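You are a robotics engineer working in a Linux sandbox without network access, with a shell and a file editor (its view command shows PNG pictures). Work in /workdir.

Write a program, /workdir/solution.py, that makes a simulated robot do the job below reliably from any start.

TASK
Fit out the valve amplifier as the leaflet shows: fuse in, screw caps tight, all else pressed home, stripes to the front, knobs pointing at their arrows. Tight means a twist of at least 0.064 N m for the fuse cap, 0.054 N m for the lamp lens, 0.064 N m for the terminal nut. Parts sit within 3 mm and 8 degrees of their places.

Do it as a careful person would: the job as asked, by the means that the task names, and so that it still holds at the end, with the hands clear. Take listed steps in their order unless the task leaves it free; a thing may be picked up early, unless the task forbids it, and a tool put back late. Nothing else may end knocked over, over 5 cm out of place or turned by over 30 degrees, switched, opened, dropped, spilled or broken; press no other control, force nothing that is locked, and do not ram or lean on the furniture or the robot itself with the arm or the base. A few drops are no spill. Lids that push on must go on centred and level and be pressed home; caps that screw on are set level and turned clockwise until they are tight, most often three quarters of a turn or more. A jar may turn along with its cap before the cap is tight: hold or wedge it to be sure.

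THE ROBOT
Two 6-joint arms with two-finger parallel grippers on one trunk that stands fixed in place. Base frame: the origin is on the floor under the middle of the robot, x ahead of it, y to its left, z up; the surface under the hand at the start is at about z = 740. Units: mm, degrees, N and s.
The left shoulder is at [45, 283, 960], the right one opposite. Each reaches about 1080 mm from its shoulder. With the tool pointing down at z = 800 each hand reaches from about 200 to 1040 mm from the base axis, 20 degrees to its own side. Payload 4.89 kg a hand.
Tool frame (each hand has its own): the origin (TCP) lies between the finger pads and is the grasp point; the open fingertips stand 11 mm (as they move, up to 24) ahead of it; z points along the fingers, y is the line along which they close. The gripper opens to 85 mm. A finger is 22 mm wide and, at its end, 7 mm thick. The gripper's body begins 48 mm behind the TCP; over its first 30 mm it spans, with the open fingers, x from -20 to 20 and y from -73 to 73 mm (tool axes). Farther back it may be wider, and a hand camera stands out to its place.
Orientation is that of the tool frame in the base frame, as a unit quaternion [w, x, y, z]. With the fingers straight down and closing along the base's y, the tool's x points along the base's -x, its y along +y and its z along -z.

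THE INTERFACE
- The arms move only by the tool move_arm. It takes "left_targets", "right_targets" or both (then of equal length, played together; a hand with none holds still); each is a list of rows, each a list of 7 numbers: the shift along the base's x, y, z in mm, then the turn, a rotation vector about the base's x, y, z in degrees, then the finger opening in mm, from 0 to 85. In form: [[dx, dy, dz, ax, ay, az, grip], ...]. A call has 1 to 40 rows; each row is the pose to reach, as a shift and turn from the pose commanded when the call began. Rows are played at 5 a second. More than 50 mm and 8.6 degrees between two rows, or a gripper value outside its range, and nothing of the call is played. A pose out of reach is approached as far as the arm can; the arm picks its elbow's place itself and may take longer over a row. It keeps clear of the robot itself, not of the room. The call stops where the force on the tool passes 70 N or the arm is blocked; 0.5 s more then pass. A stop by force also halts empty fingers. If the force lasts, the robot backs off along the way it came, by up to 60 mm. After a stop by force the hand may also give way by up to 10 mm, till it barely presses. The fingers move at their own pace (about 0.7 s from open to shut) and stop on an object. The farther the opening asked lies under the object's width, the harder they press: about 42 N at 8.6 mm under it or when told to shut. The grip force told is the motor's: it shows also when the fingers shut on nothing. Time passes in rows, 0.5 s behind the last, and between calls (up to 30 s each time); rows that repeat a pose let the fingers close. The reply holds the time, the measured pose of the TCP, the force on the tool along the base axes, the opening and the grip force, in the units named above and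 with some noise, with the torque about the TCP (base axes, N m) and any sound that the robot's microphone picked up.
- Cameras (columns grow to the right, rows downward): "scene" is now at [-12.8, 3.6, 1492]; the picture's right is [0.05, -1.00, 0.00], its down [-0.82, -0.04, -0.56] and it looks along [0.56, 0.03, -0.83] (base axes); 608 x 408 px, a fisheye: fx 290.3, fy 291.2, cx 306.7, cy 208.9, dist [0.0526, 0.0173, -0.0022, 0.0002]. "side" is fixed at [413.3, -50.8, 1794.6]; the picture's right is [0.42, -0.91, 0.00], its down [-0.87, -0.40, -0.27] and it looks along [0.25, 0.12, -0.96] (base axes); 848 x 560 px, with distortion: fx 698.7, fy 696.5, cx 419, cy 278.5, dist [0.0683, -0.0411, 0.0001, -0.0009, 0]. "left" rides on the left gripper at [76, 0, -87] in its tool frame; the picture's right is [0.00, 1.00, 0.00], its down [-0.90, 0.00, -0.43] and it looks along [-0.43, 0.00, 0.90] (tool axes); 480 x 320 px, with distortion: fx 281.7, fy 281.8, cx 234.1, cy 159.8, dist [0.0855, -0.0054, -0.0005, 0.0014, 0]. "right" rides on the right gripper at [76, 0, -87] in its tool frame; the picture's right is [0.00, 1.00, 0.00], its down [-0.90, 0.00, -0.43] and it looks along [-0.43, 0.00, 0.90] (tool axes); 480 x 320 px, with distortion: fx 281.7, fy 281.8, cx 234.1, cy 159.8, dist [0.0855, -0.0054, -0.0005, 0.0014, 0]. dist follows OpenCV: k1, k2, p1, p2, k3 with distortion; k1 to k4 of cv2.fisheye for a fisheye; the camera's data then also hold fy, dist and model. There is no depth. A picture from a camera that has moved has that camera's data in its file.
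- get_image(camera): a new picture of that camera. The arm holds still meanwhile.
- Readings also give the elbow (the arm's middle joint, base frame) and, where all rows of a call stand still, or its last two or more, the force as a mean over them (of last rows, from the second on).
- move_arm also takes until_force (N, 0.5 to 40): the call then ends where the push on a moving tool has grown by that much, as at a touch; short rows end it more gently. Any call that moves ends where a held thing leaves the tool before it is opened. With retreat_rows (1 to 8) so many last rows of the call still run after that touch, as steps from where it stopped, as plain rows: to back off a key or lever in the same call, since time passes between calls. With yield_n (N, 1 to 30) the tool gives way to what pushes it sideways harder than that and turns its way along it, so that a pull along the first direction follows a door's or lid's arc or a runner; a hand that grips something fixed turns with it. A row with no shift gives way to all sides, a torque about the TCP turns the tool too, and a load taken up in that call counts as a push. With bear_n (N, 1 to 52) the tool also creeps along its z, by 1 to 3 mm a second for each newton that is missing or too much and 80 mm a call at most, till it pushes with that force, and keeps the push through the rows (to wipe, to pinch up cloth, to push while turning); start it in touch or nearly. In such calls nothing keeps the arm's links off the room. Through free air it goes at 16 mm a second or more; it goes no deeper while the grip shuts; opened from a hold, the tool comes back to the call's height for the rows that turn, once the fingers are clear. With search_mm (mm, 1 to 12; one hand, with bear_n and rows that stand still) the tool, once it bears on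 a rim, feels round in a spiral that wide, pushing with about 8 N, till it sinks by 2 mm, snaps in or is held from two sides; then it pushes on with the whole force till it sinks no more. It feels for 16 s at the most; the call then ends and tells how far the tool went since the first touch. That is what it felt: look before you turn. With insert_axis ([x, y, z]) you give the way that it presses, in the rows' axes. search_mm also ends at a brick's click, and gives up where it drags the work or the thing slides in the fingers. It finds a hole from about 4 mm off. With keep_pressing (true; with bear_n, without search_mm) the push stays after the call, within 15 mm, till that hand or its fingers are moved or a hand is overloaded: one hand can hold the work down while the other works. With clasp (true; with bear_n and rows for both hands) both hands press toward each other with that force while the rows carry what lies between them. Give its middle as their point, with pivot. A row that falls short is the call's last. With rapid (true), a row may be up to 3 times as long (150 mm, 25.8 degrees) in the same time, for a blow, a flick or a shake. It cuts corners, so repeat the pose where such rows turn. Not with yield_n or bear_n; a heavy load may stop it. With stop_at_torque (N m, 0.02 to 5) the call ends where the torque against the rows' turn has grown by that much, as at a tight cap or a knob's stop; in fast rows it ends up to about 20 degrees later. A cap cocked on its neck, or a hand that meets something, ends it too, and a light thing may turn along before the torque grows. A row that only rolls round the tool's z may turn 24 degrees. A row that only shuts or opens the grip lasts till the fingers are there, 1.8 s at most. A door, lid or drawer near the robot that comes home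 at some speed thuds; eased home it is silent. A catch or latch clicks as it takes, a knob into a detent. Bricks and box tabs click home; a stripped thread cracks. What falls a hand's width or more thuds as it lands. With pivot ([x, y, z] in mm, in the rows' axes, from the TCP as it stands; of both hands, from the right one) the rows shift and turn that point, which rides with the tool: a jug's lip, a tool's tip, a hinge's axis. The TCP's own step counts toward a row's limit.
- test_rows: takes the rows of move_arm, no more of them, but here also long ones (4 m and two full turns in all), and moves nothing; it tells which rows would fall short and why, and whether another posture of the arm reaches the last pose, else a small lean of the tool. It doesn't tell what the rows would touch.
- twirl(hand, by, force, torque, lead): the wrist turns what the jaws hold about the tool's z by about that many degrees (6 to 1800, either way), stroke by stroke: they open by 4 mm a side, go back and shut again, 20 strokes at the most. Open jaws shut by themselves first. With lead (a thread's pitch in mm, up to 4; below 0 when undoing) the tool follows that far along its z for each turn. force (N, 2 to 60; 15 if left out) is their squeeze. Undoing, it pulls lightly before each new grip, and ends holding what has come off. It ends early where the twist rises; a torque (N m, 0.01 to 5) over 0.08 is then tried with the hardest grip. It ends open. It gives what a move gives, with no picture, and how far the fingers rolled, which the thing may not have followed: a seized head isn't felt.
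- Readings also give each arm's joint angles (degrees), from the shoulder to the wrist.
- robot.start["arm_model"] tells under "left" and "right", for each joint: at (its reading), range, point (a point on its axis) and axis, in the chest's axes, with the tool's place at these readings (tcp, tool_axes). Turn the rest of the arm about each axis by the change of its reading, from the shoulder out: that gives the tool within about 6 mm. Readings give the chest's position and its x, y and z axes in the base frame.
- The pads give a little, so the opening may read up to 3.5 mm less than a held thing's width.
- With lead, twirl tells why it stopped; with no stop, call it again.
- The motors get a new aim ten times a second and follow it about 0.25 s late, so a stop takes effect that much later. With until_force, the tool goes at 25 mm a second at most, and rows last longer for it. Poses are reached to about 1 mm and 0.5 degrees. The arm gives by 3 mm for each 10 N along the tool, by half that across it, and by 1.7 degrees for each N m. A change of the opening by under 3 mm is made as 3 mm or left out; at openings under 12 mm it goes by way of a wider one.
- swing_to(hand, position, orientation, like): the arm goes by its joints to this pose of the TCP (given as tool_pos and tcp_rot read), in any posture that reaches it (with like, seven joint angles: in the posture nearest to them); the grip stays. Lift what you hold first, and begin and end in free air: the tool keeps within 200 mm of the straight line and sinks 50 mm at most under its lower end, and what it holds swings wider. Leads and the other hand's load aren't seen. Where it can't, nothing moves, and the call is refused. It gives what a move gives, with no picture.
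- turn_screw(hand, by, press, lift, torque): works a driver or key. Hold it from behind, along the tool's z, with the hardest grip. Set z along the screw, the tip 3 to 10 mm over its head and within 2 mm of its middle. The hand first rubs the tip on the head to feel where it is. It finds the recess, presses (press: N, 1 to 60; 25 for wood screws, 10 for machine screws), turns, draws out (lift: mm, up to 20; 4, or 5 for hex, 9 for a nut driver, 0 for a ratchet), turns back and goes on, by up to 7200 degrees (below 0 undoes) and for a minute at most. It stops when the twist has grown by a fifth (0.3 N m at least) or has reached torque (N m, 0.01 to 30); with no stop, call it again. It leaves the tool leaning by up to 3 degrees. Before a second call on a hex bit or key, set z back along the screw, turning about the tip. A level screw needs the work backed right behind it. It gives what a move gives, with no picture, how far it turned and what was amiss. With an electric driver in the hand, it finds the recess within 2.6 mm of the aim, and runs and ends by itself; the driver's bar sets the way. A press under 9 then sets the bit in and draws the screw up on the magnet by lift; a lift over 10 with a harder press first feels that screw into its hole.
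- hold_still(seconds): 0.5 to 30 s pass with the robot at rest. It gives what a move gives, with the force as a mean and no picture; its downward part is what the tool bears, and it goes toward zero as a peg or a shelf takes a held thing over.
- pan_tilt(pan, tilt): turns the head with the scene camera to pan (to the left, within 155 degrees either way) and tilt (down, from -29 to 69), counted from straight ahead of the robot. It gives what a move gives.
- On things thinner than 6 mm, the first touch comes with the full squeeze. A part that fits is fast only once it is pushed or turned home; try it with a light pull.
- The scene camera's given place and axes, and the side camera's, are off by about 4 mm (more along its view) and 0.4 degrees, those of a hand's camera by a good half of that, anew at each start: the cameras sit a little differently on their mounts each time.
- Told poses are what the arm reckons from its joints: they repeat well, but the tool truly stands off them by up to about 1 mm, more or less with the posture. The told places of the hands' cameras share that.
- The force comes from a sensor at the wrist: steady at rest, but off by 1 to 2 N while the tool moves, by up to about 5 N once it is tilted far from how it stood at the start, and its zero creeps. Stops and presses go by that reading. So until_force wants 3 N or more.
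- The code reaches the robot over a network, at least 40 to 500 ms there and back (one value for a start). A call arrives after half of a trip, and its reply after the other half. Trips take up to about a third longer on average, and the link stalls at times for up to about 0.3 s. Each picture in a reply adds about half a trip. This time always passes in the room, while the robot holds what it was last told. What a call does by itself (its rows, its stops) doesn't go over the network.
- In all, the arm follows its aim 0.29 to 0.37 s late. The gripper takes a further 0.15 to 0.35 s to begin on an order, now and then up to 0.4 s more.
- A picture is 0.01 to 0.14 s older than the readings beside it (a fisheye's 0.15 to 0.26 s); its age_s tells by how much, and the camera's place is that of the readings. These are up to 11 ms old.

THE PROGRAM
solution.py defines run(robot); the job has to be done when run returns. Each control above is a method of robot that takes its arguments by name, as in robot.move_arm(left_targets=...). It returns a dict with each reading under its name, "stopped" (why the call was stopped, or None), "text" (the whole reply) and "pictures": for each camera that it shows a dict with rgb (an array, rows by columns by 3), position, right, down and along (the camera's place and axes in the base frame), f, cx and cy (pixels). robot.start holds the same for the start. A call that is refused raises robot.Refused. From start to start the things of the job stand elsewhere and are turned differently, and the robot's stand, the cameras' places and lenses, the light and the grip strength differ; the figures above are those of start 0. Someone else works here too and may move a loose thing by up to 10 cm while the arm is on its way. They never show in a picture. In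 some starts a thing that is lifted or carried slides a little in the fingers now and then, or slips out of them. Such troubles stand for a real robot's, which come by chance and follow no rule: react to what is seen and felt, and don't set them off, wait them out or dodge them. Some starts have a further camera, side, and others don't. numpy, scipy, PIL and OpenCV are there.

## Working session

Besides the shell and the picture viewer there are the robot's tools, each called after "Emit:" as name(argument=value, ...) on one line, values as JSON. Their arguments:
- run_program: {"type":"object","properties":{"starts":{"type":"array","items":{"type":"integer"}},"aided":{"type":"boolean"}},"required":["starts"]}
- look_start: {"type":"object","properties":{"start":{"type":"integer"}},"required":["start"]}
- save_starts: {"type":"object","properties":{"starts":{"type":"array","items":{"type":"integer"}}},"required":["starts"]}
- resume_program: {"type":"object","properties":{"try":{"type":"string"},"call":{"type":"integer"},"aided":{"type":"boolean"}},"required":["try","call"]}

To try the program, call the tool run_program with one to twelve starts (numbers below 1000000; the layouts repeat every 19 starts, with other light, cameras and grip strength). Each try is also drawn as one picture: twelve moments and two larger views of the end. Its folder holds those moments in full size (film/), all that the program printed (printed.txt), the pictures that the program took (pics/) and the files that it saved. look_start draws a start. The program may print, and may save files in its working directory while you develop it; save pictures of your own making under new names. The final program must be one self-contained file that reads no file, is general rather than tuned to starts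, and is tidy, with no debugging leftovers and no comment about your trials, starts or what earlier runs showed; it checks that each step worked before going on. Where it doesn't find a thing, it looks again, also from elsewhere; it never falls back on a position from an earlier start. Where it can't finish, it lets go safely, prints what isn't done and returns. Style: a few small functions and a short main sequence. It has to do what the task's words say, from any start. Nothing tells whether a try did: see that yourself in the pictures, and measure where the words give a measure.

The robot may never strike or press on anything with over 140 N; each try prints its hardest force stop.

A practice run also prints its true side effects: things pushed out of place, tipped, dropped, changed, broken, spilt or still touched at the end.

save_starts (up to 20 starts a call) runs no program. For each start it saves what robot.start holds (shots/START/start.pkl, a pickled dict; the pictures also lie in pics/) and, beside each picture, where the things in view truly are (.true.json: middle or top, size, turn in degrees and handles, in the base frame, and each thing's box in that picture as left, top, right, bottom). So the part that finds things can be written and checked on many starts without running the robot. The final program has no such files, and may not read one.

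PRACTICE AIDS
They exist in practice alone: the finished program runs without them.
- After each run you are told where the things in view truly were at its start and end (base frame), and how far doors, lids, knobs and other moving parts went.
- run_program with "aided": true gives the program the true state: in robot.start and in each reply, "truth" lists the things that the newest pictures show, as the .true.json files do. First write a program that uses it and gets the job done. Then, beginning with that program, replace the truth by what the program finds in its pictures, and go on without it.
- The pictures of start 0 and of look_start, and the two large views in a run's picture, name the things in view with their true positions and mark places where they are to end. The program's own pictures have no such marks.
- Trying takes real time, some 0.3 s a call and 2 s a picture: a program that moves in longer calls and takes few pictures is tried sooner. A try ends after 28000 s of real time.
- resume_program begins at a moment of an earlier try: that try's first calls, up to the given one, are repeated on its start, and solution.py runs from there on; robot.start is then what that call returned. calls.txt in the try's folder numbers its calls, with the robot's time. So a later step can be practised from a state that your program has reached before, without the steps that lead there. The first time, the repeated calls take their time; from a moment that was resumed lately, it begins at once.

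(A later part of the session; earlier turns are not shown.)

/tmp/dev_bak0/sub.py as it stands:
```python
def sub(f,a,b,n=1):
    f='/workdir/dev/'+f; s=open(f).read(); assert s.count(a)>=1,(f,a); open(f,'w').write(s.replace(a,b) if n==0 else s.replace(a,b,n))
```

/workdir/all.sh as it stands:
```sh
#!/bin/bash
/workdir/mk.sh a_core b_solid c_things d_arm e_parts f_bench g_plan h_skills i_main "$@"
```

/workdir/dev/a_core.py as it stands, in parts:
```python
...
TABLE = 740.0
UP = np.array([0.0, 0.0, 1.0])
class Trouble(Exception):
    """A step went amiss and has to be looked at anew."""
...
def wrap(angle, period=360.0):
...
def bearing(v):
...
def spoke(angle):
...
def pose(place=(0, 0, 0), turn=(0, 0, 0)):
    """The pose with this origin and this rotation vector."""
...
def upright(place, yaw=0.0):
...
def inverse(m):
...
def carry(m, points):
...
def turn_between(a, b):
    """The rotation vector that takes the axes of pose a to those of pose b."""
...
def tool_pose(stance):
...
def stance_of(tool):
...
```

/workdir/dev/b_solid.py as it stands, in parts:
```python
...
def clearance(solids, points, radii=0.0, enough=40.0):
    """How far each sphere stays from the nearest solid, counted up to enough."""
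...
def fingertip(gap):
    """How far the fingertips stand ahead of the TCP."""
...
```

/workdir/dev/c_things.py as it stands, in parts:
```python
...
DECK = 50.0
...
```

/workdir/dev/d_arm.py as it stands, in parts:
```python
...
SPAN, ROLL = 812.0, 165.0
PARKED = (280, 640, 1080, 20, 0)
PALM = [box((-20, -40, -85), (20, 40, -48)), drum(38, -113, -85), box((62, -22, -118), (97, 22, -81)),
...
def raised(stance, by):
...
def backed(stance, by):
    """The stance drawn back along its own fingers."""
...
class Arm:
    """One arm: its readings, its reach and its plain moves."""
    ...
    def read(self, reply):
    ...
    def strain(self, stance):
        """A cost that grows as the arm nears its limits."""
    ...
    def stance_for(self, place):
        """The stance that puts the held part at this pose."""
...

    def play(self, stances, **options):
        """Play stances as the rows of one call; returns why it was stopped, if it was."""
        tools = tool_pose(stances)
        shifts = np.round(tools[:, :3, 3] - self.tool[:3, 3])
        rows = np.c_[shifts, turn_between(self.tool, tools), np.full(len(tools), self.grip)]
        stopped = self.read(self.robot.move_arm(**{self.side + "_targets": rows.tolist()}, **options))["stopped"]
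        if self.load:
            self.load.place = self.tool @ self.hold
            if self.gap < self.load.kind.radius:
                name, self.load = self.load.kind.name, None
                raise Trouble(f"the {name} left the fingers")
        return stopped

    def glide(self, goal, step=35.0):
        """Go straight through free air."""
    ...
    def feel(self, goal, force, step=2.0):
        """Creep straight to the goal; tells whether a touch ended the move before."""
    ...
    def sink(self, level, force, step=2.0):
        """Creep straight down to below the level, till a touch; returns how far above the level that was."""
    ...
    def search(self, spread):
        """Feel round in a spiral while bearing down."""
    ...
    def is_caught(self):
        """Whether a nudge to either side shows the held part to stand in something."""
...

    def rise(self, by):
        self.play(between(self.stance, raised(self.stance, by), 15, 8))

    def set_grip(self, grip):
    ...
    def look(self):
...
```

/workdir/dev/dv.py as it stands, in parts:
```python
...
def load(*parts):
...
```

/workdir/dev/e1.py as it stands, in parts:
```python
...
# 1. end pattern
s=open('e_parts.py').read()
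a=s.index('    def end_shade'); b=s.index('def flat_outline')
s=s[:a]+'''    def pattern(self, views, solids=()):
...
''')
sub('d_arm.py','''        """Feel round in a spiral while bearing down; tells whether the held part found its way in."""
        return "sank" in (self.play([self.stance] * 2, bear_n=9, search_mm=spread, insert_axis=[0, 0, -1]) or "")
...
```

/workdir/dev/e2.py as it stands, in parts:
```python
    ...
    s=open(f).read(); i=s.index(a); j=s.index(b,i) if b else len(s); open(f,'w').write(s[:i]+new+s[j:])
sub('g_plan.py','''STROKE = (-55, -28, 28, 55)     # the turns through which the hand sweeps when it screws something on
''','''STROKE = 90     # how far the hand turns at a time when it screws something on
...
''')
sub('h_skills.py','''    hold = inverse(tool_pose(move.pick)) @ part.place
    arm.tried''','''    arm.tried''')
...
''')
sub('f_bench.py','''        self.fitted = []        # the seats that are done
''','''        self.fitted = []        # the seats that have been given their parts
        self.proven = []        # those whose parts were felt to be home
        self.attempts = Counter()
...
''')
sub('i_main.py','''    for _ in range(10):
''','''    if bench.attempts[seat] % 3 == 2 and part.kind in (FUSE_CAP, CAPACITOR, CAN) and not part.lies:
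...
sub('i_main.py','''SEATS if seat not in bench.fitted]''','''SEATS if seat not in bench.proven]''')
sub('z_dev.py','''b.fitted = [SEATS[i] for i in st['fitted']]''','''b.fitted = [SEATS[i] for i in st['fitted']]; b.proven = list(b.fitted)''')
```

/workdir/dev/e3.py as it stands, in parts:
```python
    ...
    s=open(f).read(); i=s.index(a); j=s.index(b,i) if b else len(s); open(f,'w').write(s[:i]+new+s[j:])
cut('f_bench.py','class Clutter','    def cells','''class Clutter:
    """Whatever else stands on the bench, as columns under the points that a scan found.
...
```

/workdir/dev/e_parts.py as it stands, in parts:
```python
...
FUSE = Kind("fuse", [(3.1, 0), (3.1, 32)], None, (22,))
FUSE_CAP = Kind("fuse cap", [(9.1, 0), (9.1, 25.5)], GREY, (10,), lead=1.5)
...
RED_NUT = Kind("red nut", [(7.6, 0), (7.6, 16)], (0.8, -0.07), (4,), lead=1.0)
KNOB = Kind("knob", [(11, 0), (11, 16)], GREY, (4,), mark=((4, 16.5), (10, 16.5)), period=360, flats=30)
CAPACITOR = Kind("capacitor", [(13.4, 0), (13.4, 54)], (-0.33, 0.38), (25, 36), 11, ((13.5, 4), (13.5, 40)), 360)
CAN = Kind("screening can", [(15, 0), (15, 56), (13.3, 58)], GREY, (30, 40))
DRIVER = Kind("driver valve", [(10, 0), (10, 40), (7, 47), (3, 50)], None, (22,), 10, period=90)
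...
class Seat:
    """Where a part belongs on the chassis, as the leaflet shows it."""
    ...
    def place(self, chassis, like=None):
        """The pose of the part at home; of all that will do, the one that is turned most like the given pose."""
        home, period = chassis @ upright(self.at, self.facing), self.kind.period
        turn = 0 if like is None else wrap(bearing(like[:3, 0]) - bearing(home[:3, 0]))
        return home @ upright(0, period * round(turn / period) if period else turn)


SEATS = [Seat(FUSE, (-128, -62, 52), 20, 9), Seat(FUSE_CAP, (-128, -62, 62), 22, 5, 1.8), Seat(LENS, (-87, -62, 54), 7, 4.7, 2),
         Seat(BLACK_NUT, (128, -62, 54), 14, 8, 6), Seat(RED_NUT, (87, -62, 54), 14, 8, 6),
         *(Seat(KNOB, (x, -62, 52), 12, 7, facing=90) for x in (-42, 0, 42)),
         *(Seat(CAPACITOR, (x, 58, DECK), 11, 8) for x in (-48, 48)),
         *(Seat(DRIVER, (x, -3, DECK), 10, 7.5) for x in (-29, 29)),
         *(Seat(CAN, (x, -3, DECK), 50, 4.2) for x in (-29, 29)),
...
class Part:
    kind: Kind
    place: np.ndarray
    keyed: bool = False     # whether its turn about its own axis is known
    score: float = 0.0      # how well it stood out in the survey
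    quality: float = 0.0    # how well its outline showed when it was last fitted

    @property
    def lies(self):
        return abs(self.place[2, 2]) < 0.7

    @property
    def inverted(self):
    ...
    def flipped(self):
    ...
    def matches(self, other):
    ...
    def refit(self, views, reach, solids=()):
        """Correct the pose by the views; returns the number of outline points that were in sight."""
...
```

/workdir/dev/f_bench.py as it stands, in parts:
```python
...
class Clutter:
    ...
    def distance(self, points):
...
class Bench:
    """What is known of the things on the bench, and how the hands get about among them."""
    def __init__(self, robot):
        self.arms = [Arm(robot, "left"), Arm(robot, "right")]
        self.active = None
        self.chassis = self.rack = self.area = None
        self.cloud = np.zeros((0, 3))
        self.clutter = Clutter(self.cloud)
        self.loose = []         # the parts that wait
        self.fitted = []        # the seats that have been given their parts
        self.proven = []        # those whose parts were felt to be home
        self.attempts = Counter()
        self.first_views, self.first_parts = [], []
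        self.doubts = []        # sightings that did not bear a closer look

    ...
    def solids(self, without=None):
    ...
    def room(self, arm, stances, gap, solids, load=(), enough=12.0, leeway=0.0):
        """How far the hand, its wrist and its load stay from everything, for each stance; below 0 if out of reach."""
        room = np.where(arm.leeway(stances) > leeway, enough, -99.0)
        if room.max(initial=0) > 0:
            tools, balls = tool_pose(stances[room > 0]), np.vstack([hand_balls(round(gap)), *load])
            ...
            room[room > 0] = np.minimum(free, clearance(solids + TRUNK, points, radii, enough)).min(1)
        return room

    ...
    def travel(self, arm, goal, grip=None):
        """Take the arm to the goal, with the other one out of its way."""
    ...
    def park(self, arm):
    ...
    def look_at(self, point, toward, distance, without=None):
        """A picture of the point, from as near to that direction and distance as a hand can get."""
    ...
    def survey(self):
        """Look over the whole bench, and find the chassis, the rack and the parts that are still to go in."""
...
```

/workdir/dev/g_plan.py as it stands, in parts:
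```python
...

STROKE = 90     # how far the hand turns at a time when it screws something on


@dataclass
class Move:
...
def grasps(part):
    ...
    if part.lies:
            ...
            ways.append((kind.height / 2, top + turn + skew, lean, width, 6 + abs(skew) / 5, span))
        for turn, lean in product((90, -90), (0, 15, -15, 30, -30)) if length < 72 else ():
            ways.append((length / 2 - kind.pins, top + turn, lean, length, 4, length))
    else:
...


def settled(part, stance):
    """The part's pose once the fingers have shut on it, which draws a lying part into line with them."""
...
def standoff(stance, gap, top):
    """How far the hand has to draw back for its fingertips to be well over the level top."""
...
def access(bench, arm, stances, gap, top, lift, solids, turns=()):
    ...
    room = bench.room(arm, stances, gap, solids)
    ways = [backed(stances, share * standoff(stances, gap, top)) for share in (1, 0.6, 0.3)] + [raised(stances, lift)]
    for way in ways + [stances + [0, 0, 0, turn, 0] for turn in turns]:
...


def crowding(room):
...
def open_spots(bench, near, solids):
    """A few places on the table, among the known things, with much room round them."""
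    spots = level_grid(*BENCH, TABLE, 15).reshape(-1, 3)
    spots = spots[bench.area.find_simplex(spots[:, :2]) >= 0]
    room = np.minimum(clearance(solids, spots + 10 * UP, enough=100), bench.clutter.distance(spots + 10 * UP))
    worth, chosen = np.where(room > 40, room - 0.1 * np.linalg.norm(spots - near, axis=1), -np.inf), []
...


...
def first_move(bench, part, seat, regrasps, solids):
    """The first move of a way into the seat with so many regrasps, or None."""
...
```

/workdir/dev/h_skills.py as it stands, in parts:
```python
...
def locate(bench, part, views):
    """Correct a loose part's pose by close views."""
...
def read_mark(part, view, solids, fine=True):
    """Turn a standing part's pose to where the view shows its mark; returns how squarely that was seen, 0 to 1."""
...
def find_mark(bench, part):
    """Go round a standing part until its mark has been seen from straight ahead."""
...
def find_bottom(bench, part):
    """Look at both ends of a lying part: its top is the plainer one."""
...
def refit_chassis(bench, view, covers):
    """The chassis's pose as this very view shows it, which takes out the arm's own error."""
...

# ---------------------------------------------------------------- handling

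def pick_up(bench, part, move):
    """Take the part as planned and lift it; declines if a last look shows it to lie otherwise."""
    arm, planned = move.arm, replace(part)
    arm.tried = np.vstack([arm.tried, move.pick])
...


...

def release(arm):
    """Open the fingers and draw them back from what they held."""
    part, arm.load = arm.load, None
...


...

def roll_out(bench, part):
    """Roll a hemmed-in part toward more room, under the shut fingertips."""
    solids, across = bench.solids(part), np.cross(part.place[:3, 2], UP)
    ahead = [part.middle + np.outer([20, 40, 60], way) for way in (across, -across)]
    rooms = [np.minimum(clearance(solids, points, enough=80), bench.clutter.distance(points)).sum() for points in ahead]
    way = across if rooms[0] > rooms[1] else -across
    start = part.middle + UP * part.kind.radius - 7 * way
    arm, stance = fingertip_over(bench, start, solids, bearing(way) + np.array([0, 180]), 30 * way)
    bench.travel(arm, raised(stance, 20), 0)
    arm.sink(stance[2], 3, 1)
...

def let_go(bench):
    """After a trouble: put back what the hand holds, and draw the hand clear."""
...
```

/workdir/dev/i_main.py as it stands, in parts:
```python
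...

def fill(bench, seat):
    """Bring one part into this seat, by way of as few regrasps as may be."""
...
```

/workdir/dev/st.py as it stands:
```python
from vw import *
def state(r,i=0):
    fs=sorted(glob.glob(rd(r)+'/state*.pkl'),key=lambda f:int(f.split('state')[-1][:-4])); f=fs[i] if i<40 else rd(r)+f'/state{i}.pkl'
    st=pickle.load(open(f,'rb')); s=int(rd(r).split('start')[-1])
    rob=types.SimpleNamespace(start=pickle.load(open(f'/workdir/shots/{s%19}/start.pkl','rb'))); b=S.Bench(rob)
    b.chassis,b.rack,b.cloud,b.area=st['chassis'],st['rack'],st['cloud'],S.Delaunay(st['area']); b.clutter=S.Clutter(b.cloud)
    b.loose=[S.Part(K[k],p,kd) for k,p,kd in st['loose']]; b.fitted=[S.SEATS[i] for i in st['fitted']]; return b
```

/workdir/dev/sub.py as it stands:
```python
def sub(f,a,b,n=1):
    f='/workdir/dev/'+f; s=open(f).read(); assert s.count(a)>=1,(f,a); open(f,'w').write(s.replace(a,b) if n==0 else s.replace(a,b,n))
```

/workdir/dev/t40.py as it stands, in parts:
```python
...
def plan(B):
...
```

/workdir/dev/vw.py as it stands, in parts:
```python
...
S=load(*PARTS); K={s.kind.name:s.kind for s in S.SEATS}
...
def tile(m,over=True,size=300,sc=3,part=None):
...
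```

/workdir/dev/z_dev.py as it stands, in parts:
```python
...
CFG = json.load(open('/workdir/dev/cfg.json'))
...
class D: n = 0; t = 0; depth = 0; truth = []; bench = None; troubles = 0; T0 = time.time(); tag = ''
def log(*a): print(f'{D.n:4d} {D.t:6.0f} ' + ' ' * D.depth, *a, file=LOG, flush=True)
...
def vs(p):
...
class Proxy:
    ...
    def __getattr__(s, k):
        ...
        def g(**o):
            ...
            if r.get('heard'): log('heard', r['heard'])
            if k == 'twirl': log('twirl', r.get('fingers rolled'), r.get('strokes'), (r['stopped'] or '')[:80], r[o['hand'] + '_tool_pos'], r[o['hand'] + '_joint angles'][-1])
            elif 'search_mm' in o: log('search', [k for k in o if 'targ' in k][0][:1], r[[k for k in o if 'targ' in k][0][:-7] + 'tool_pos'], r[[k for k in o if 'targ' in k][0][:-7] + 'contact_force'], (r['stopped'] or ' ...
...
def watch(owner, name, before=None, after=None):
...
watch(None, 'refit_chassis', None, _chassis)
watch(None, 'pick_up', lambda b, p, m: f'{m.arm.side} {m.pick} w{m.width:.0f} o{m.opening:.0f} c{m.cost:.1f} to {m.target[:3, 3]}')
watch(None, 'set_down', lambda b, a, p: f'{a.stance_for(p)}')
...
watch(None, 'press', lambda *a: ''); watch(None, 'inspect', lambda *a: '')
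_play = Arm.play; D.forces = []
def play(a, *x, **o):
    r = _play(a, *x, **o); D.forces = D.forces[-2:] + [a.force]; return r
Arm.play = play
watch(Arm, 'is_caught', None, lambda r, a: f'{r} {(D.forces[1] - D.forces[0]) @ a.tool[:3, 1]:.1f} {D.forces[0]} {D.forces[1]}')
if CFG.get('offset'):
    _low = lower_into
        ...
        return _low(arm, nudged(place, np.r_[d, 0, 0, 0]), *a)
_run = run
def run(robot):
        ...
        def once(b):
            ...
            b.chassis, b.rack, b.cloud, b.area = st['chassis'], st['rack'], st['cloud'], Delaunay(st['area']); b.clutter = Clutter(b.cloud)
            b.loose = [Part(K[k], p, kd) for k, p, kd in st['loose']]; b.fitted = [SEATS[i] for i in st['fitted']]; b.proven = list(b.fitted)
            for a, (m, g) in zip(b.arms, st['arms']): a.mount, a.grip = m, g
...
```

```bash
cd /workdir/dev; cat >> sub.py <<'E'
def cut(f,a,b,new):
    f='/workdir/dev/'+f; s=open(f).read(); i=s.index(a); j=s.index(b,i) if b else len(s); open(f,'w').write(s[:i]+new+s[j:])
E
cat > e4.py <<'E'
from sub import sub,cut
sub('e_parts.py','(128, -62, 54), 14, 8, 6), Seat(RED_NUT, (87, -62, 54), 14, 8, 6)','(128, -62, 55), 13, 7, 6), Seat(RED_NUT, (87, -62, 55), 13, 7, 6)')
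sub('e_parts.py','(x, -62, 52), 12, 7, facing','(x, -62, 53), 11, 6, facing')
sub('e_parts.py','''    score: float = 0.0 ''','''    seated: bool = False    # whether it has been put in its seat, and only awaits the check
    score: float = 0.0 ''')
sub('f_bench.py','''        self.fitted = []        # the seats that have been given their parts
        self.proven = []        # those whose parts were felt to be home
        self.attempts = Counter()
''','''        self.fitted = []        # the seats that are done
        self.attempts = Counter()
''')
sub('g_plan.py','(0, 15, -15, 30, -30)) if length','range(-30, 31, 5)) if length')
sub('g_plan.py','''    spots = spots[bench.area.find_simplex(spots[:, :2]) >= 0]
''','''    for toward_edge in (0, 50):
        spots = spots[bench.area.find_simplex(spots[:, :2] - (toward_edge, 0)) >= 0]
''')
sub('g_plan.py','''on the table, among the known things, with much room round them."""''','''among the known things, clear of the table's front edge and with much room round them."""''')
cut('g_plan.py','    ways = [backed','    return room','''    ways = [(backed(stances, share * standoff(stances, gap, top)), 0) for share in (1, 0.6, 0.3)] + [(raised(stances, lift), 0)]
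    for way, leeway in ways + [(stances + [0, 0, 0, turn, 0], -15) for turn in turns]:
        room[room > 0] = np.minimum(room[room > 0], bench.room(arm, way[room > 0], gap, solids, leeway=leeway))
''')
# arm
sub('d_arm.py','''    def play(self, stances, **options):
        """Play stances as the rows of one call; returns why it was stopped, if it was."""
        tools = tool_pose(stances)
''','''    def play(self, stances, **options):
        return self.follow(tool_pose(stances), **options)

    def follow(self, tools, **options):
        """Play tool poses as the rows of one call; returns why it was stopped, if it was."""
''')
sub('d_arm.py','''    def rise(self, by):''','''    def stroke(self, lead):
        """Screw on by one stroke and turn the open hand back; tells whether the twist rose."""
        start = self.tool
        reply = self.read(self.robot.twirl(hand=self.side, by=STROKE, force=15, torque=0.1, lead=lead))
        self.grip, back = self.gap, bearing((inverse(self.tool) @ start)[:3, 0])
        self.follow(np.array([self.tool @ upright(0, turn) for turn in np.linspace(0, back, int(abs(back) / 8) + 2)]))
        return "torque" in (reply["stopped"] or "")

    def rise(self, by):''')
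sub('g_plan.py','''STROKE = 90     # how far the hand turns at a time when it screws something on


''','')
sub('d_arm.py','''PARKED =''','''STROKE = 90     # how far the hand turns at a time when it screws something on
PARKED =''')
cut('h_skills.py','def pick_up','def roll_out','''def take_hold(bench, part, move):
    """Shut the fingers on the part as planned; declines if a last look shows it to lie otherwise."""
    arm, planned = move.arm, replace(part)
    arm.tried = np.vstack([arm.tried, move.pick])
    bench.travel(arm, backed(move.pick, standoff(move.pick, move.opening, part.top)), move.opening)
    view = arm.look()
    locate(bench, part, [view])
    read_mark(part, view, bench.solids(part))
    if np.linalg.norm(part.middle - planned.middle) > 3 or np.linalg.norm(turn_between(planned.place, part.place)) > 8:
        arm.tried = arm.tried[:-1]
        return False
    pick = stance_of(part.place @ inverse(planned.place) @ tool_pose(move.pick))
    arm.glide(backed(pick, standoff(pick, move.opening, part.top)))
    if arm.feel(pick, 6, 4):
        raise Trouble(f"the fingers met something on their way to the {part.kind.name}")
    arm.set_grip(0)
    if not -4.5 < arm.gap - move.width < 3:
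        arm.set_grip(move.opening)
        bench.doubts.append(replace(part))
        raise Trouble(f"the fingers did not close on the {part.kind.name}")
    bench.loose.remove(part)
    arm.load, arm.origin = part, settled(part, pick)
    arm.hold = pose(carry(inverse(arm.tool), pick[:3]) * [1, 0, 1]) @ inverse(tool_pose(pick)) @ arm.origin
    return True


def lift(arm):
    if arm.feel(raised(arm.stance, arm.load.lift), 30, 4):
        raise Trouble(f"the {arm.load.kind.name} sticks")


def lower_into(arm, tries, slack, snaps=False):
    """Feel the held part down to within slack of a place. Each try names one, and how widely to search round it."""
    def has_entered():
        return arm.snapped or -3 < arm.stance[2] - goal[2] < slack or arm.is_caught()

    kind, hover = arm.load.kind, arm.stance[2]
    for place, spread in tries:
        goal = arm.stance_for(place)
        arm.glide(raised(goal, hover - goal[2]))
        arm.snapped = False
        arm.sink(goal[2], 9 if snaps and kind.pins else 5)
        entered = has_entered()
        if spread and not entered:
            arm.search(spread)
            entered = has_entered()
        if entered and snaps and not arm.snapped:
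            arm.sink(goal[2], 18, 1)
            entered = has_entered()
        if entered:
            return
        arm.rise(hover - arm.stance[2])
    raise Trouble(f"the {kind.name} does not go in")


def release(bench, arm, place):
    """Leave the held part at this pose: open the fingers, and draw them back gently."""
    part, arm.load = arm.load, None
    part.place, part.keyed = place, part.keyed and not part.lies
    bench.loose.append(part)
    arm.set_grip(max(arm.gap + 9, 15))
    arm.glide(backed(arm.stance, standoff(arm.stance, arm.gap, part.top)), 3 if part.lies else 15)


def set_down(bench, arm, place):
    """Stand or lay the held part on the table, or put its pins in a hole of the rack."""
    rest, goal = Part(arm.load.kind, place), arm.stance_for(place)
    bench.travel(arm, raised(goal, rest.lift))
    if rest.lift > 14:
        lower_into(arm, [(pose(upright(0, goal[3])[:3, :2] @ dab) @ place, 0) for dab in DABS], 7)
    else:
        arm.sink(goal[2] - 6, 4)
    release(bench, arm, pose((arm.load.middle - rest.middle) * [1, 1, 0]) @ place)


def screw_tight(bench, arm, seat):
    """Turn the held part down its thread until the twist has risen in two strokes running."""
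    part, arm.load, stops = arm.load, None, 0
    bench.loose.append(part)
    for _ in range(int(360 * (seat.turns + 3) / STROKE)):
        stops = stops + 1 if arm.stroke(part.kind.lead) else 0
        if stops == 2:
            part.place, part.seated = seat.place(bench.chassis), True
            return arm.rise(standoff(arm.stance, arm.gap, part.top + seat.slack))
    raise Trouble(f"the {part.kind.name} does not screw down")


def install(bench, arm, seat, target):
    """Bring the held part into its seat and make it fast."""
    part = arm.load
    bench.attempts[seat] += 1
    bench.travel(arm, raised(arm.stance_for(seat.place(bench.chassis, target)), seat.hover))
    view = arm.look()
    home = seat.place(refit_chassis(bench, view, part.solids()), target)
    if part.kind.pins:
        read_mark(part, view, [], fine=False)
        arm.hold = inverse(arm.tool) @ part.place
    turned = [(home @ upright(0, turn), 3) for turn in (7, -7) if part.kind.pins]
    lower_into(arm, [(home, 3), (home, 6)] + turned, seat.slack, seat.snaps)
    if seat.turns:
        screw_tight(bench, arm, seat)
    else:
        part.seated = True
        release(bench, arm, home)


def fingertip_over(bench, point, solids, way=0 * UP):
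    """The arm and the stance that best set the shut fingertips on the point and can go that way from there."""
    heading, lean = np.array(list(product(range(0, 360, 15), (0, 8, -8, 16, -16, 25, -25))), float).T
    stances = np.c_[np.tile(point, (len(lean), 1)), heading, lean]
    stances[:, :3] -= (tool_pose(stances)[:, :3, 0] * 9 * np.sign(lean)[:, None])
    stances, options = backed(stances, fingertip(0)), []
    for arm in bench.arms:
        room = np.min([bench.room(arm, stances + np.r_[shift, 0, 0], 0, solids) for shift in (-2 * UP, 30 * UP, way)], 0)
        cost = crowding(room) + arm.strain(stances) + np.abs(lean) + 4 * (arm is not bench.active)
        cost += np.abs(wrap(heading - arm.stance[3])) / 200 + np.abs(spoke(heading + 90) @ way) / 5
        options.append((cost.min(), arm, stances[cost.argmin()]))
    cost, arm, stance = min(options, key=lambda option: option[0])
    if not np.isfinite(cost):
        raise Trouble("no fingertip gets there")
    return arm, stance


def press(bench, part, seat, force):
    """Press on the top of the part in its seat; returns how far above home it stands."""
    top = carry(seat.place(bench.chassis), UP * seat.kind.height)
    arm, stance = fingertip_over(bench, top, [s for s in bench.solids(part) if s.distance(top) > 12])
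    bench.travel(arm, raised(stance, seat.slack + 15), 0)
    height = arm.sink(stance[2], force)
    arm.rise(seat.slack + 15 - height)
    return height


def is_home(bench, part, seat):
    """Feel whether the seated part is home, pressing it there if it is a push fit, and see where a knob points."""
    for force in (25, 36) if seat.snaps else (4,):
        height = press(bench, part, seat, force)
        if height < 3:
            break
    if height < -3:
        bench.loose.remove(part)
        raise Trouble(f"the {part.kind.name} is not in its seat")
    if part.kind is KNOB:
        find_mark(bench, part)
    part.seated = height < 3 and (part.kind is not KNOB or abs(turn_between(seat.place(bench.chassis), part.place)[2]) < 5)
    part.place = pose(UP * height * (height > 3)) @ part.place
    return part.seated


def inspect(bench):
    """Look over the fitted parts. Those that do not show plainly have to be checked again."""
    middle = carry(bench.chassis, UP * DECK)
    views = [bench.look_at(middle, UP + bench.chassis[:3, :3] @ side, 230) for side in ((-0.3, -0.5, 0), (0.3, -0.5, 0), (0, 0.3, 0))]
    for seat in [seat for seat in bench.fitted if seat.kind not in (FUSE, DRIVER)]:
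        seen = Part(seat.kind, seat.place(bench.chassis))
        seen.refit(views, 0, [solid for solid in bench.solids() if solid.distance(seen.middle) > 0])
        if seen.quality < 0.28:
            bench.fitted.remove(seat)
            bench.loose.append(Part(seat.kind, seat.place(bench.chassis), keyed=True, seated=True))


''')
sub('h_skills.py','''start, solids, bearing(way) + np.array([0, 180]), 30 * way)''','''start, solids, 30 * way)''')
sub('h_skills.py','''            release(arm)
''','''            release(bench, arm, arm.load.place)
''')
sub('h_skills.py','''# ---------------------------------------------------------------- handling
''','''# ---------------------------------------------------------------- handling

DABS = [(0, 0), (2, 0), (-2, 0), (0, 2), (0, -2), (4, 0), (-4, 0), (2, 2), (2, -2), (-2, 2), (-2, -2)]

''')
cut('i_main.py','def fill',None,'''def advance(bench, part, seat):
    """Bring the part into its seat, or else one step nearer to it. Tells whether the part was moved."""
    plans = ((regrasps, first_move(bench, part, seat, regrasps, bench.solids(part))) for regrasps in range(3))
    regrasps, move = next((plan for plan in plans if plan[1]), (0, None))
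    if move is None and not part.lies:
        raise Trouble(f"the {part.kind.name} cannot be brought to its seat")
    if move is None:
        roll_out(bench, part)
    elif not take_hold(bench, part, move):
        return False
    elif seat.turns and seat.holds(part, bench.chassis):
        screw_tight(bench, move.arm, seat)
    elif regrasps:
        lift(move.arm)
        set_down(bench, move.arm, move.target)
    else:
        lift(move.arm)
        install(bench, move.arm, seat, move.target)
    return True


def fill(bench, seat):
    """See one part home in this seat."""
    parts = [part for part in bench.loose if part.kind is seat.kind]
    if not parts:
        raise Trouble(f"no {seat.kind.name} is to be seen")
    part, moved = min(parts, key=lambda part: (not seat.holds(part, bench.chassis), part.lies, part.middle[0])), True
    if bench.attempts[seat] % 3 == 2 and part.kind in (FUSE_CAP, CAPACITOR, CAN) and part.place[2, 3] < TABLE + DECK - 5:
        part.place = part.flipped()     # it has failed twice, so it may be standing on its head
    for _ in range(12):
        if part.seated and is_home(bench, part, seat):
            bench.loose.remove(part)
            return bench.fitted.append(seat)
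        if part.lies and moved:
            find_bottom(bench, part)
        elif part.kind.mark and not (part.lies or part.inverted or part.keyed):
            find_mark(bench, part)
        moved = advance(bench, part, seat)
    raise Trouble(f"the {seat.kind.name} does not get home")


def fill_all(bench):
    for seat in SEATS:
        if seat not in bench.fitted:
            fill(bench, seat)


def run(robot):
    bench = Bench(robot)
    for _ in range(16):
        try:
            bench.survey()
            fill_all(bench)
            inspect(bench)
            fill_all(bench)
            break
        except (Trouble, robot.Refused) as trouble:
            print(f"Looking again: {trouble}.")
            let_go(bench)
    for arm in bench.arms:
        with suppress(Trouble):
            bench.park(arm)
    undone = [seat.kind.name for seat in SEATS if seat not in bench.fitted]
    print("Not done: " + ", ".join(undone) if undone else "The amplifier is fitted out.")
''')
sub('e_parts.py','''        return home @ upright(0, period * round(turn / period) if period else turn)
''','''        return home @ upright(0, period * round(turn / period) if period else turn)

    def holds(self, part, chassis):
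        return part.matches(Part(self.kind, self.place(chassis)))
''')
sub('z_dev.py',"; b.proven = list(b.fitted)","")
sub('z_dev.py',"watch(None, 'pick_up',","watch(None, 'is_home', None, lambda r, b, p, s: f'{r} ' + vs(p))\nwatch(None, 'take_hold',")
sub('z_dev.py','''_play = Arm.play; D.forces = []''','''_play = Arm.follow; D.forces = []''')
sub('z_dev.py','''Arm.play = play''','''Arm.follow = play''')
cut('z_dev.py',"if CFG.get('offset')","_run = run",'')
sub('z_dev.py',"log('twirl', r.get","log('twirl', r[o['hand'] + '_contact_force'], r.get")
E
python e4.py; sed -i 's/pick_up/take_hold/' ph.py; python t40.py 27:72 27:75 27:57
```

```text
27:72 cap:r1(-55,c13) cap:r2(0,c10,ax)l1(35,c13) cap:FAIL[682. 102.] can:r1(25,c11) can:r2(0,c10,ax)r1(-35,c11) 45s
27:72 cap:l2(-15,c16)r1(-55,c13) cap:r2(0,c10,ax)r1(-55,c11) cap:r2(10,c21,ax)r1(45,c12) can:r1(-35,c11) can:r2(0,c10,ax)r1(25,c11) 63s
27:75 nut:r0(4,c24) cap:l1(-25,c13) can:l1(-35,c11) can:l1(-35,c11) 22s
27:75 nut:r0(4,c24) cap:l1(45,c12) can:r1(25,c12) can:r1(25,c11) 26s
27:57 cap:l1(-25,c14) cap:l2(0,c10)l1(-35,c12) can:l1(35,c11) can:r2(10,c11,ax)r1(-35,c11) 36s
27:57 cap:l1(45,c13) cap:l2(0,c10)r1(-45,c13) can:r1(-55,c12) can:r2(10,c11,ax)l1(-35,c23) 37s
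```

```bash
cd /workdir/dev; cat > e5.py <<'E'
from sub import sub,cut
cut('h_skills.py','def roll_out','    start = part.middle','''def roll_out(bench, part):
    """Roll or drag a hemmed-in part toward more room, under the shut fingertips."""
    def room_toward(way):
        points = part.middle + np.array([far * way + high * UP for far in (20, 40, 60) for high in (0, 70)])
        return np.minimum(clearance(solids, points, enough=80), bench.clutter.distance(points)).sum()

    solids = bench.solids(part)
    way = max(spoke(bearing(part.place[:3, 2]) + np.arange(0, 360, 90)), key=room_toward)
''')
E
python e5.py; cat > t35.py <<'E'
from st import *
for r,i,k,xy in (('27:72',843,S.CAPACITOR,(682,102)),('25:40',579,S.CAN,(810,-188)),('25:46',0,S.CAPACITOR,(553,164)),('25:46',0,S.CAPACITOR,(624,170))):
    b=state(r,i); p=min(b.loose,key=lambda p:np.linalg.norm(p.middle[:2]-xy))
    real=S.fingertip_over
    def f(bench,point,solids,way):
        try: a,st=real(bench,point,solids,way); print(r,p.middle,S.bearing(p.place[:3,2]).round(),'way',S.bearing(way).round(),a.side,st)
        except S.Trouble as e: print(r,'way',S.bearing(way).round(),e)
        raise KeyError
    S.fingertip_over=f
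    try: S.roll_out(b,p)
    except KeyError: pass
    S.fingertip_over=real
E
python t35.py; /workdir/all.sh z_dev
```

```text
27:72 [682.03 102.28 753.4 ] 162.0 way -18.0 left [675.37 104.42 790.72 285.     0.  ]
25:40 [ 810.14 -188.02  755.  ] 53.0 way 53.0 right [ 805.91 -193.6   793.92   15.      0.  ]
25:46 [554.09 164.8  753.4 ] 170.0 way -100.0 right [555.34 171.69 790.72  75.     0.  ]
25:46 [619.11 170.2  753.4 ] 0.0 way -90.0 right [619.08 177.2  790.72  90.     0.  ]
```

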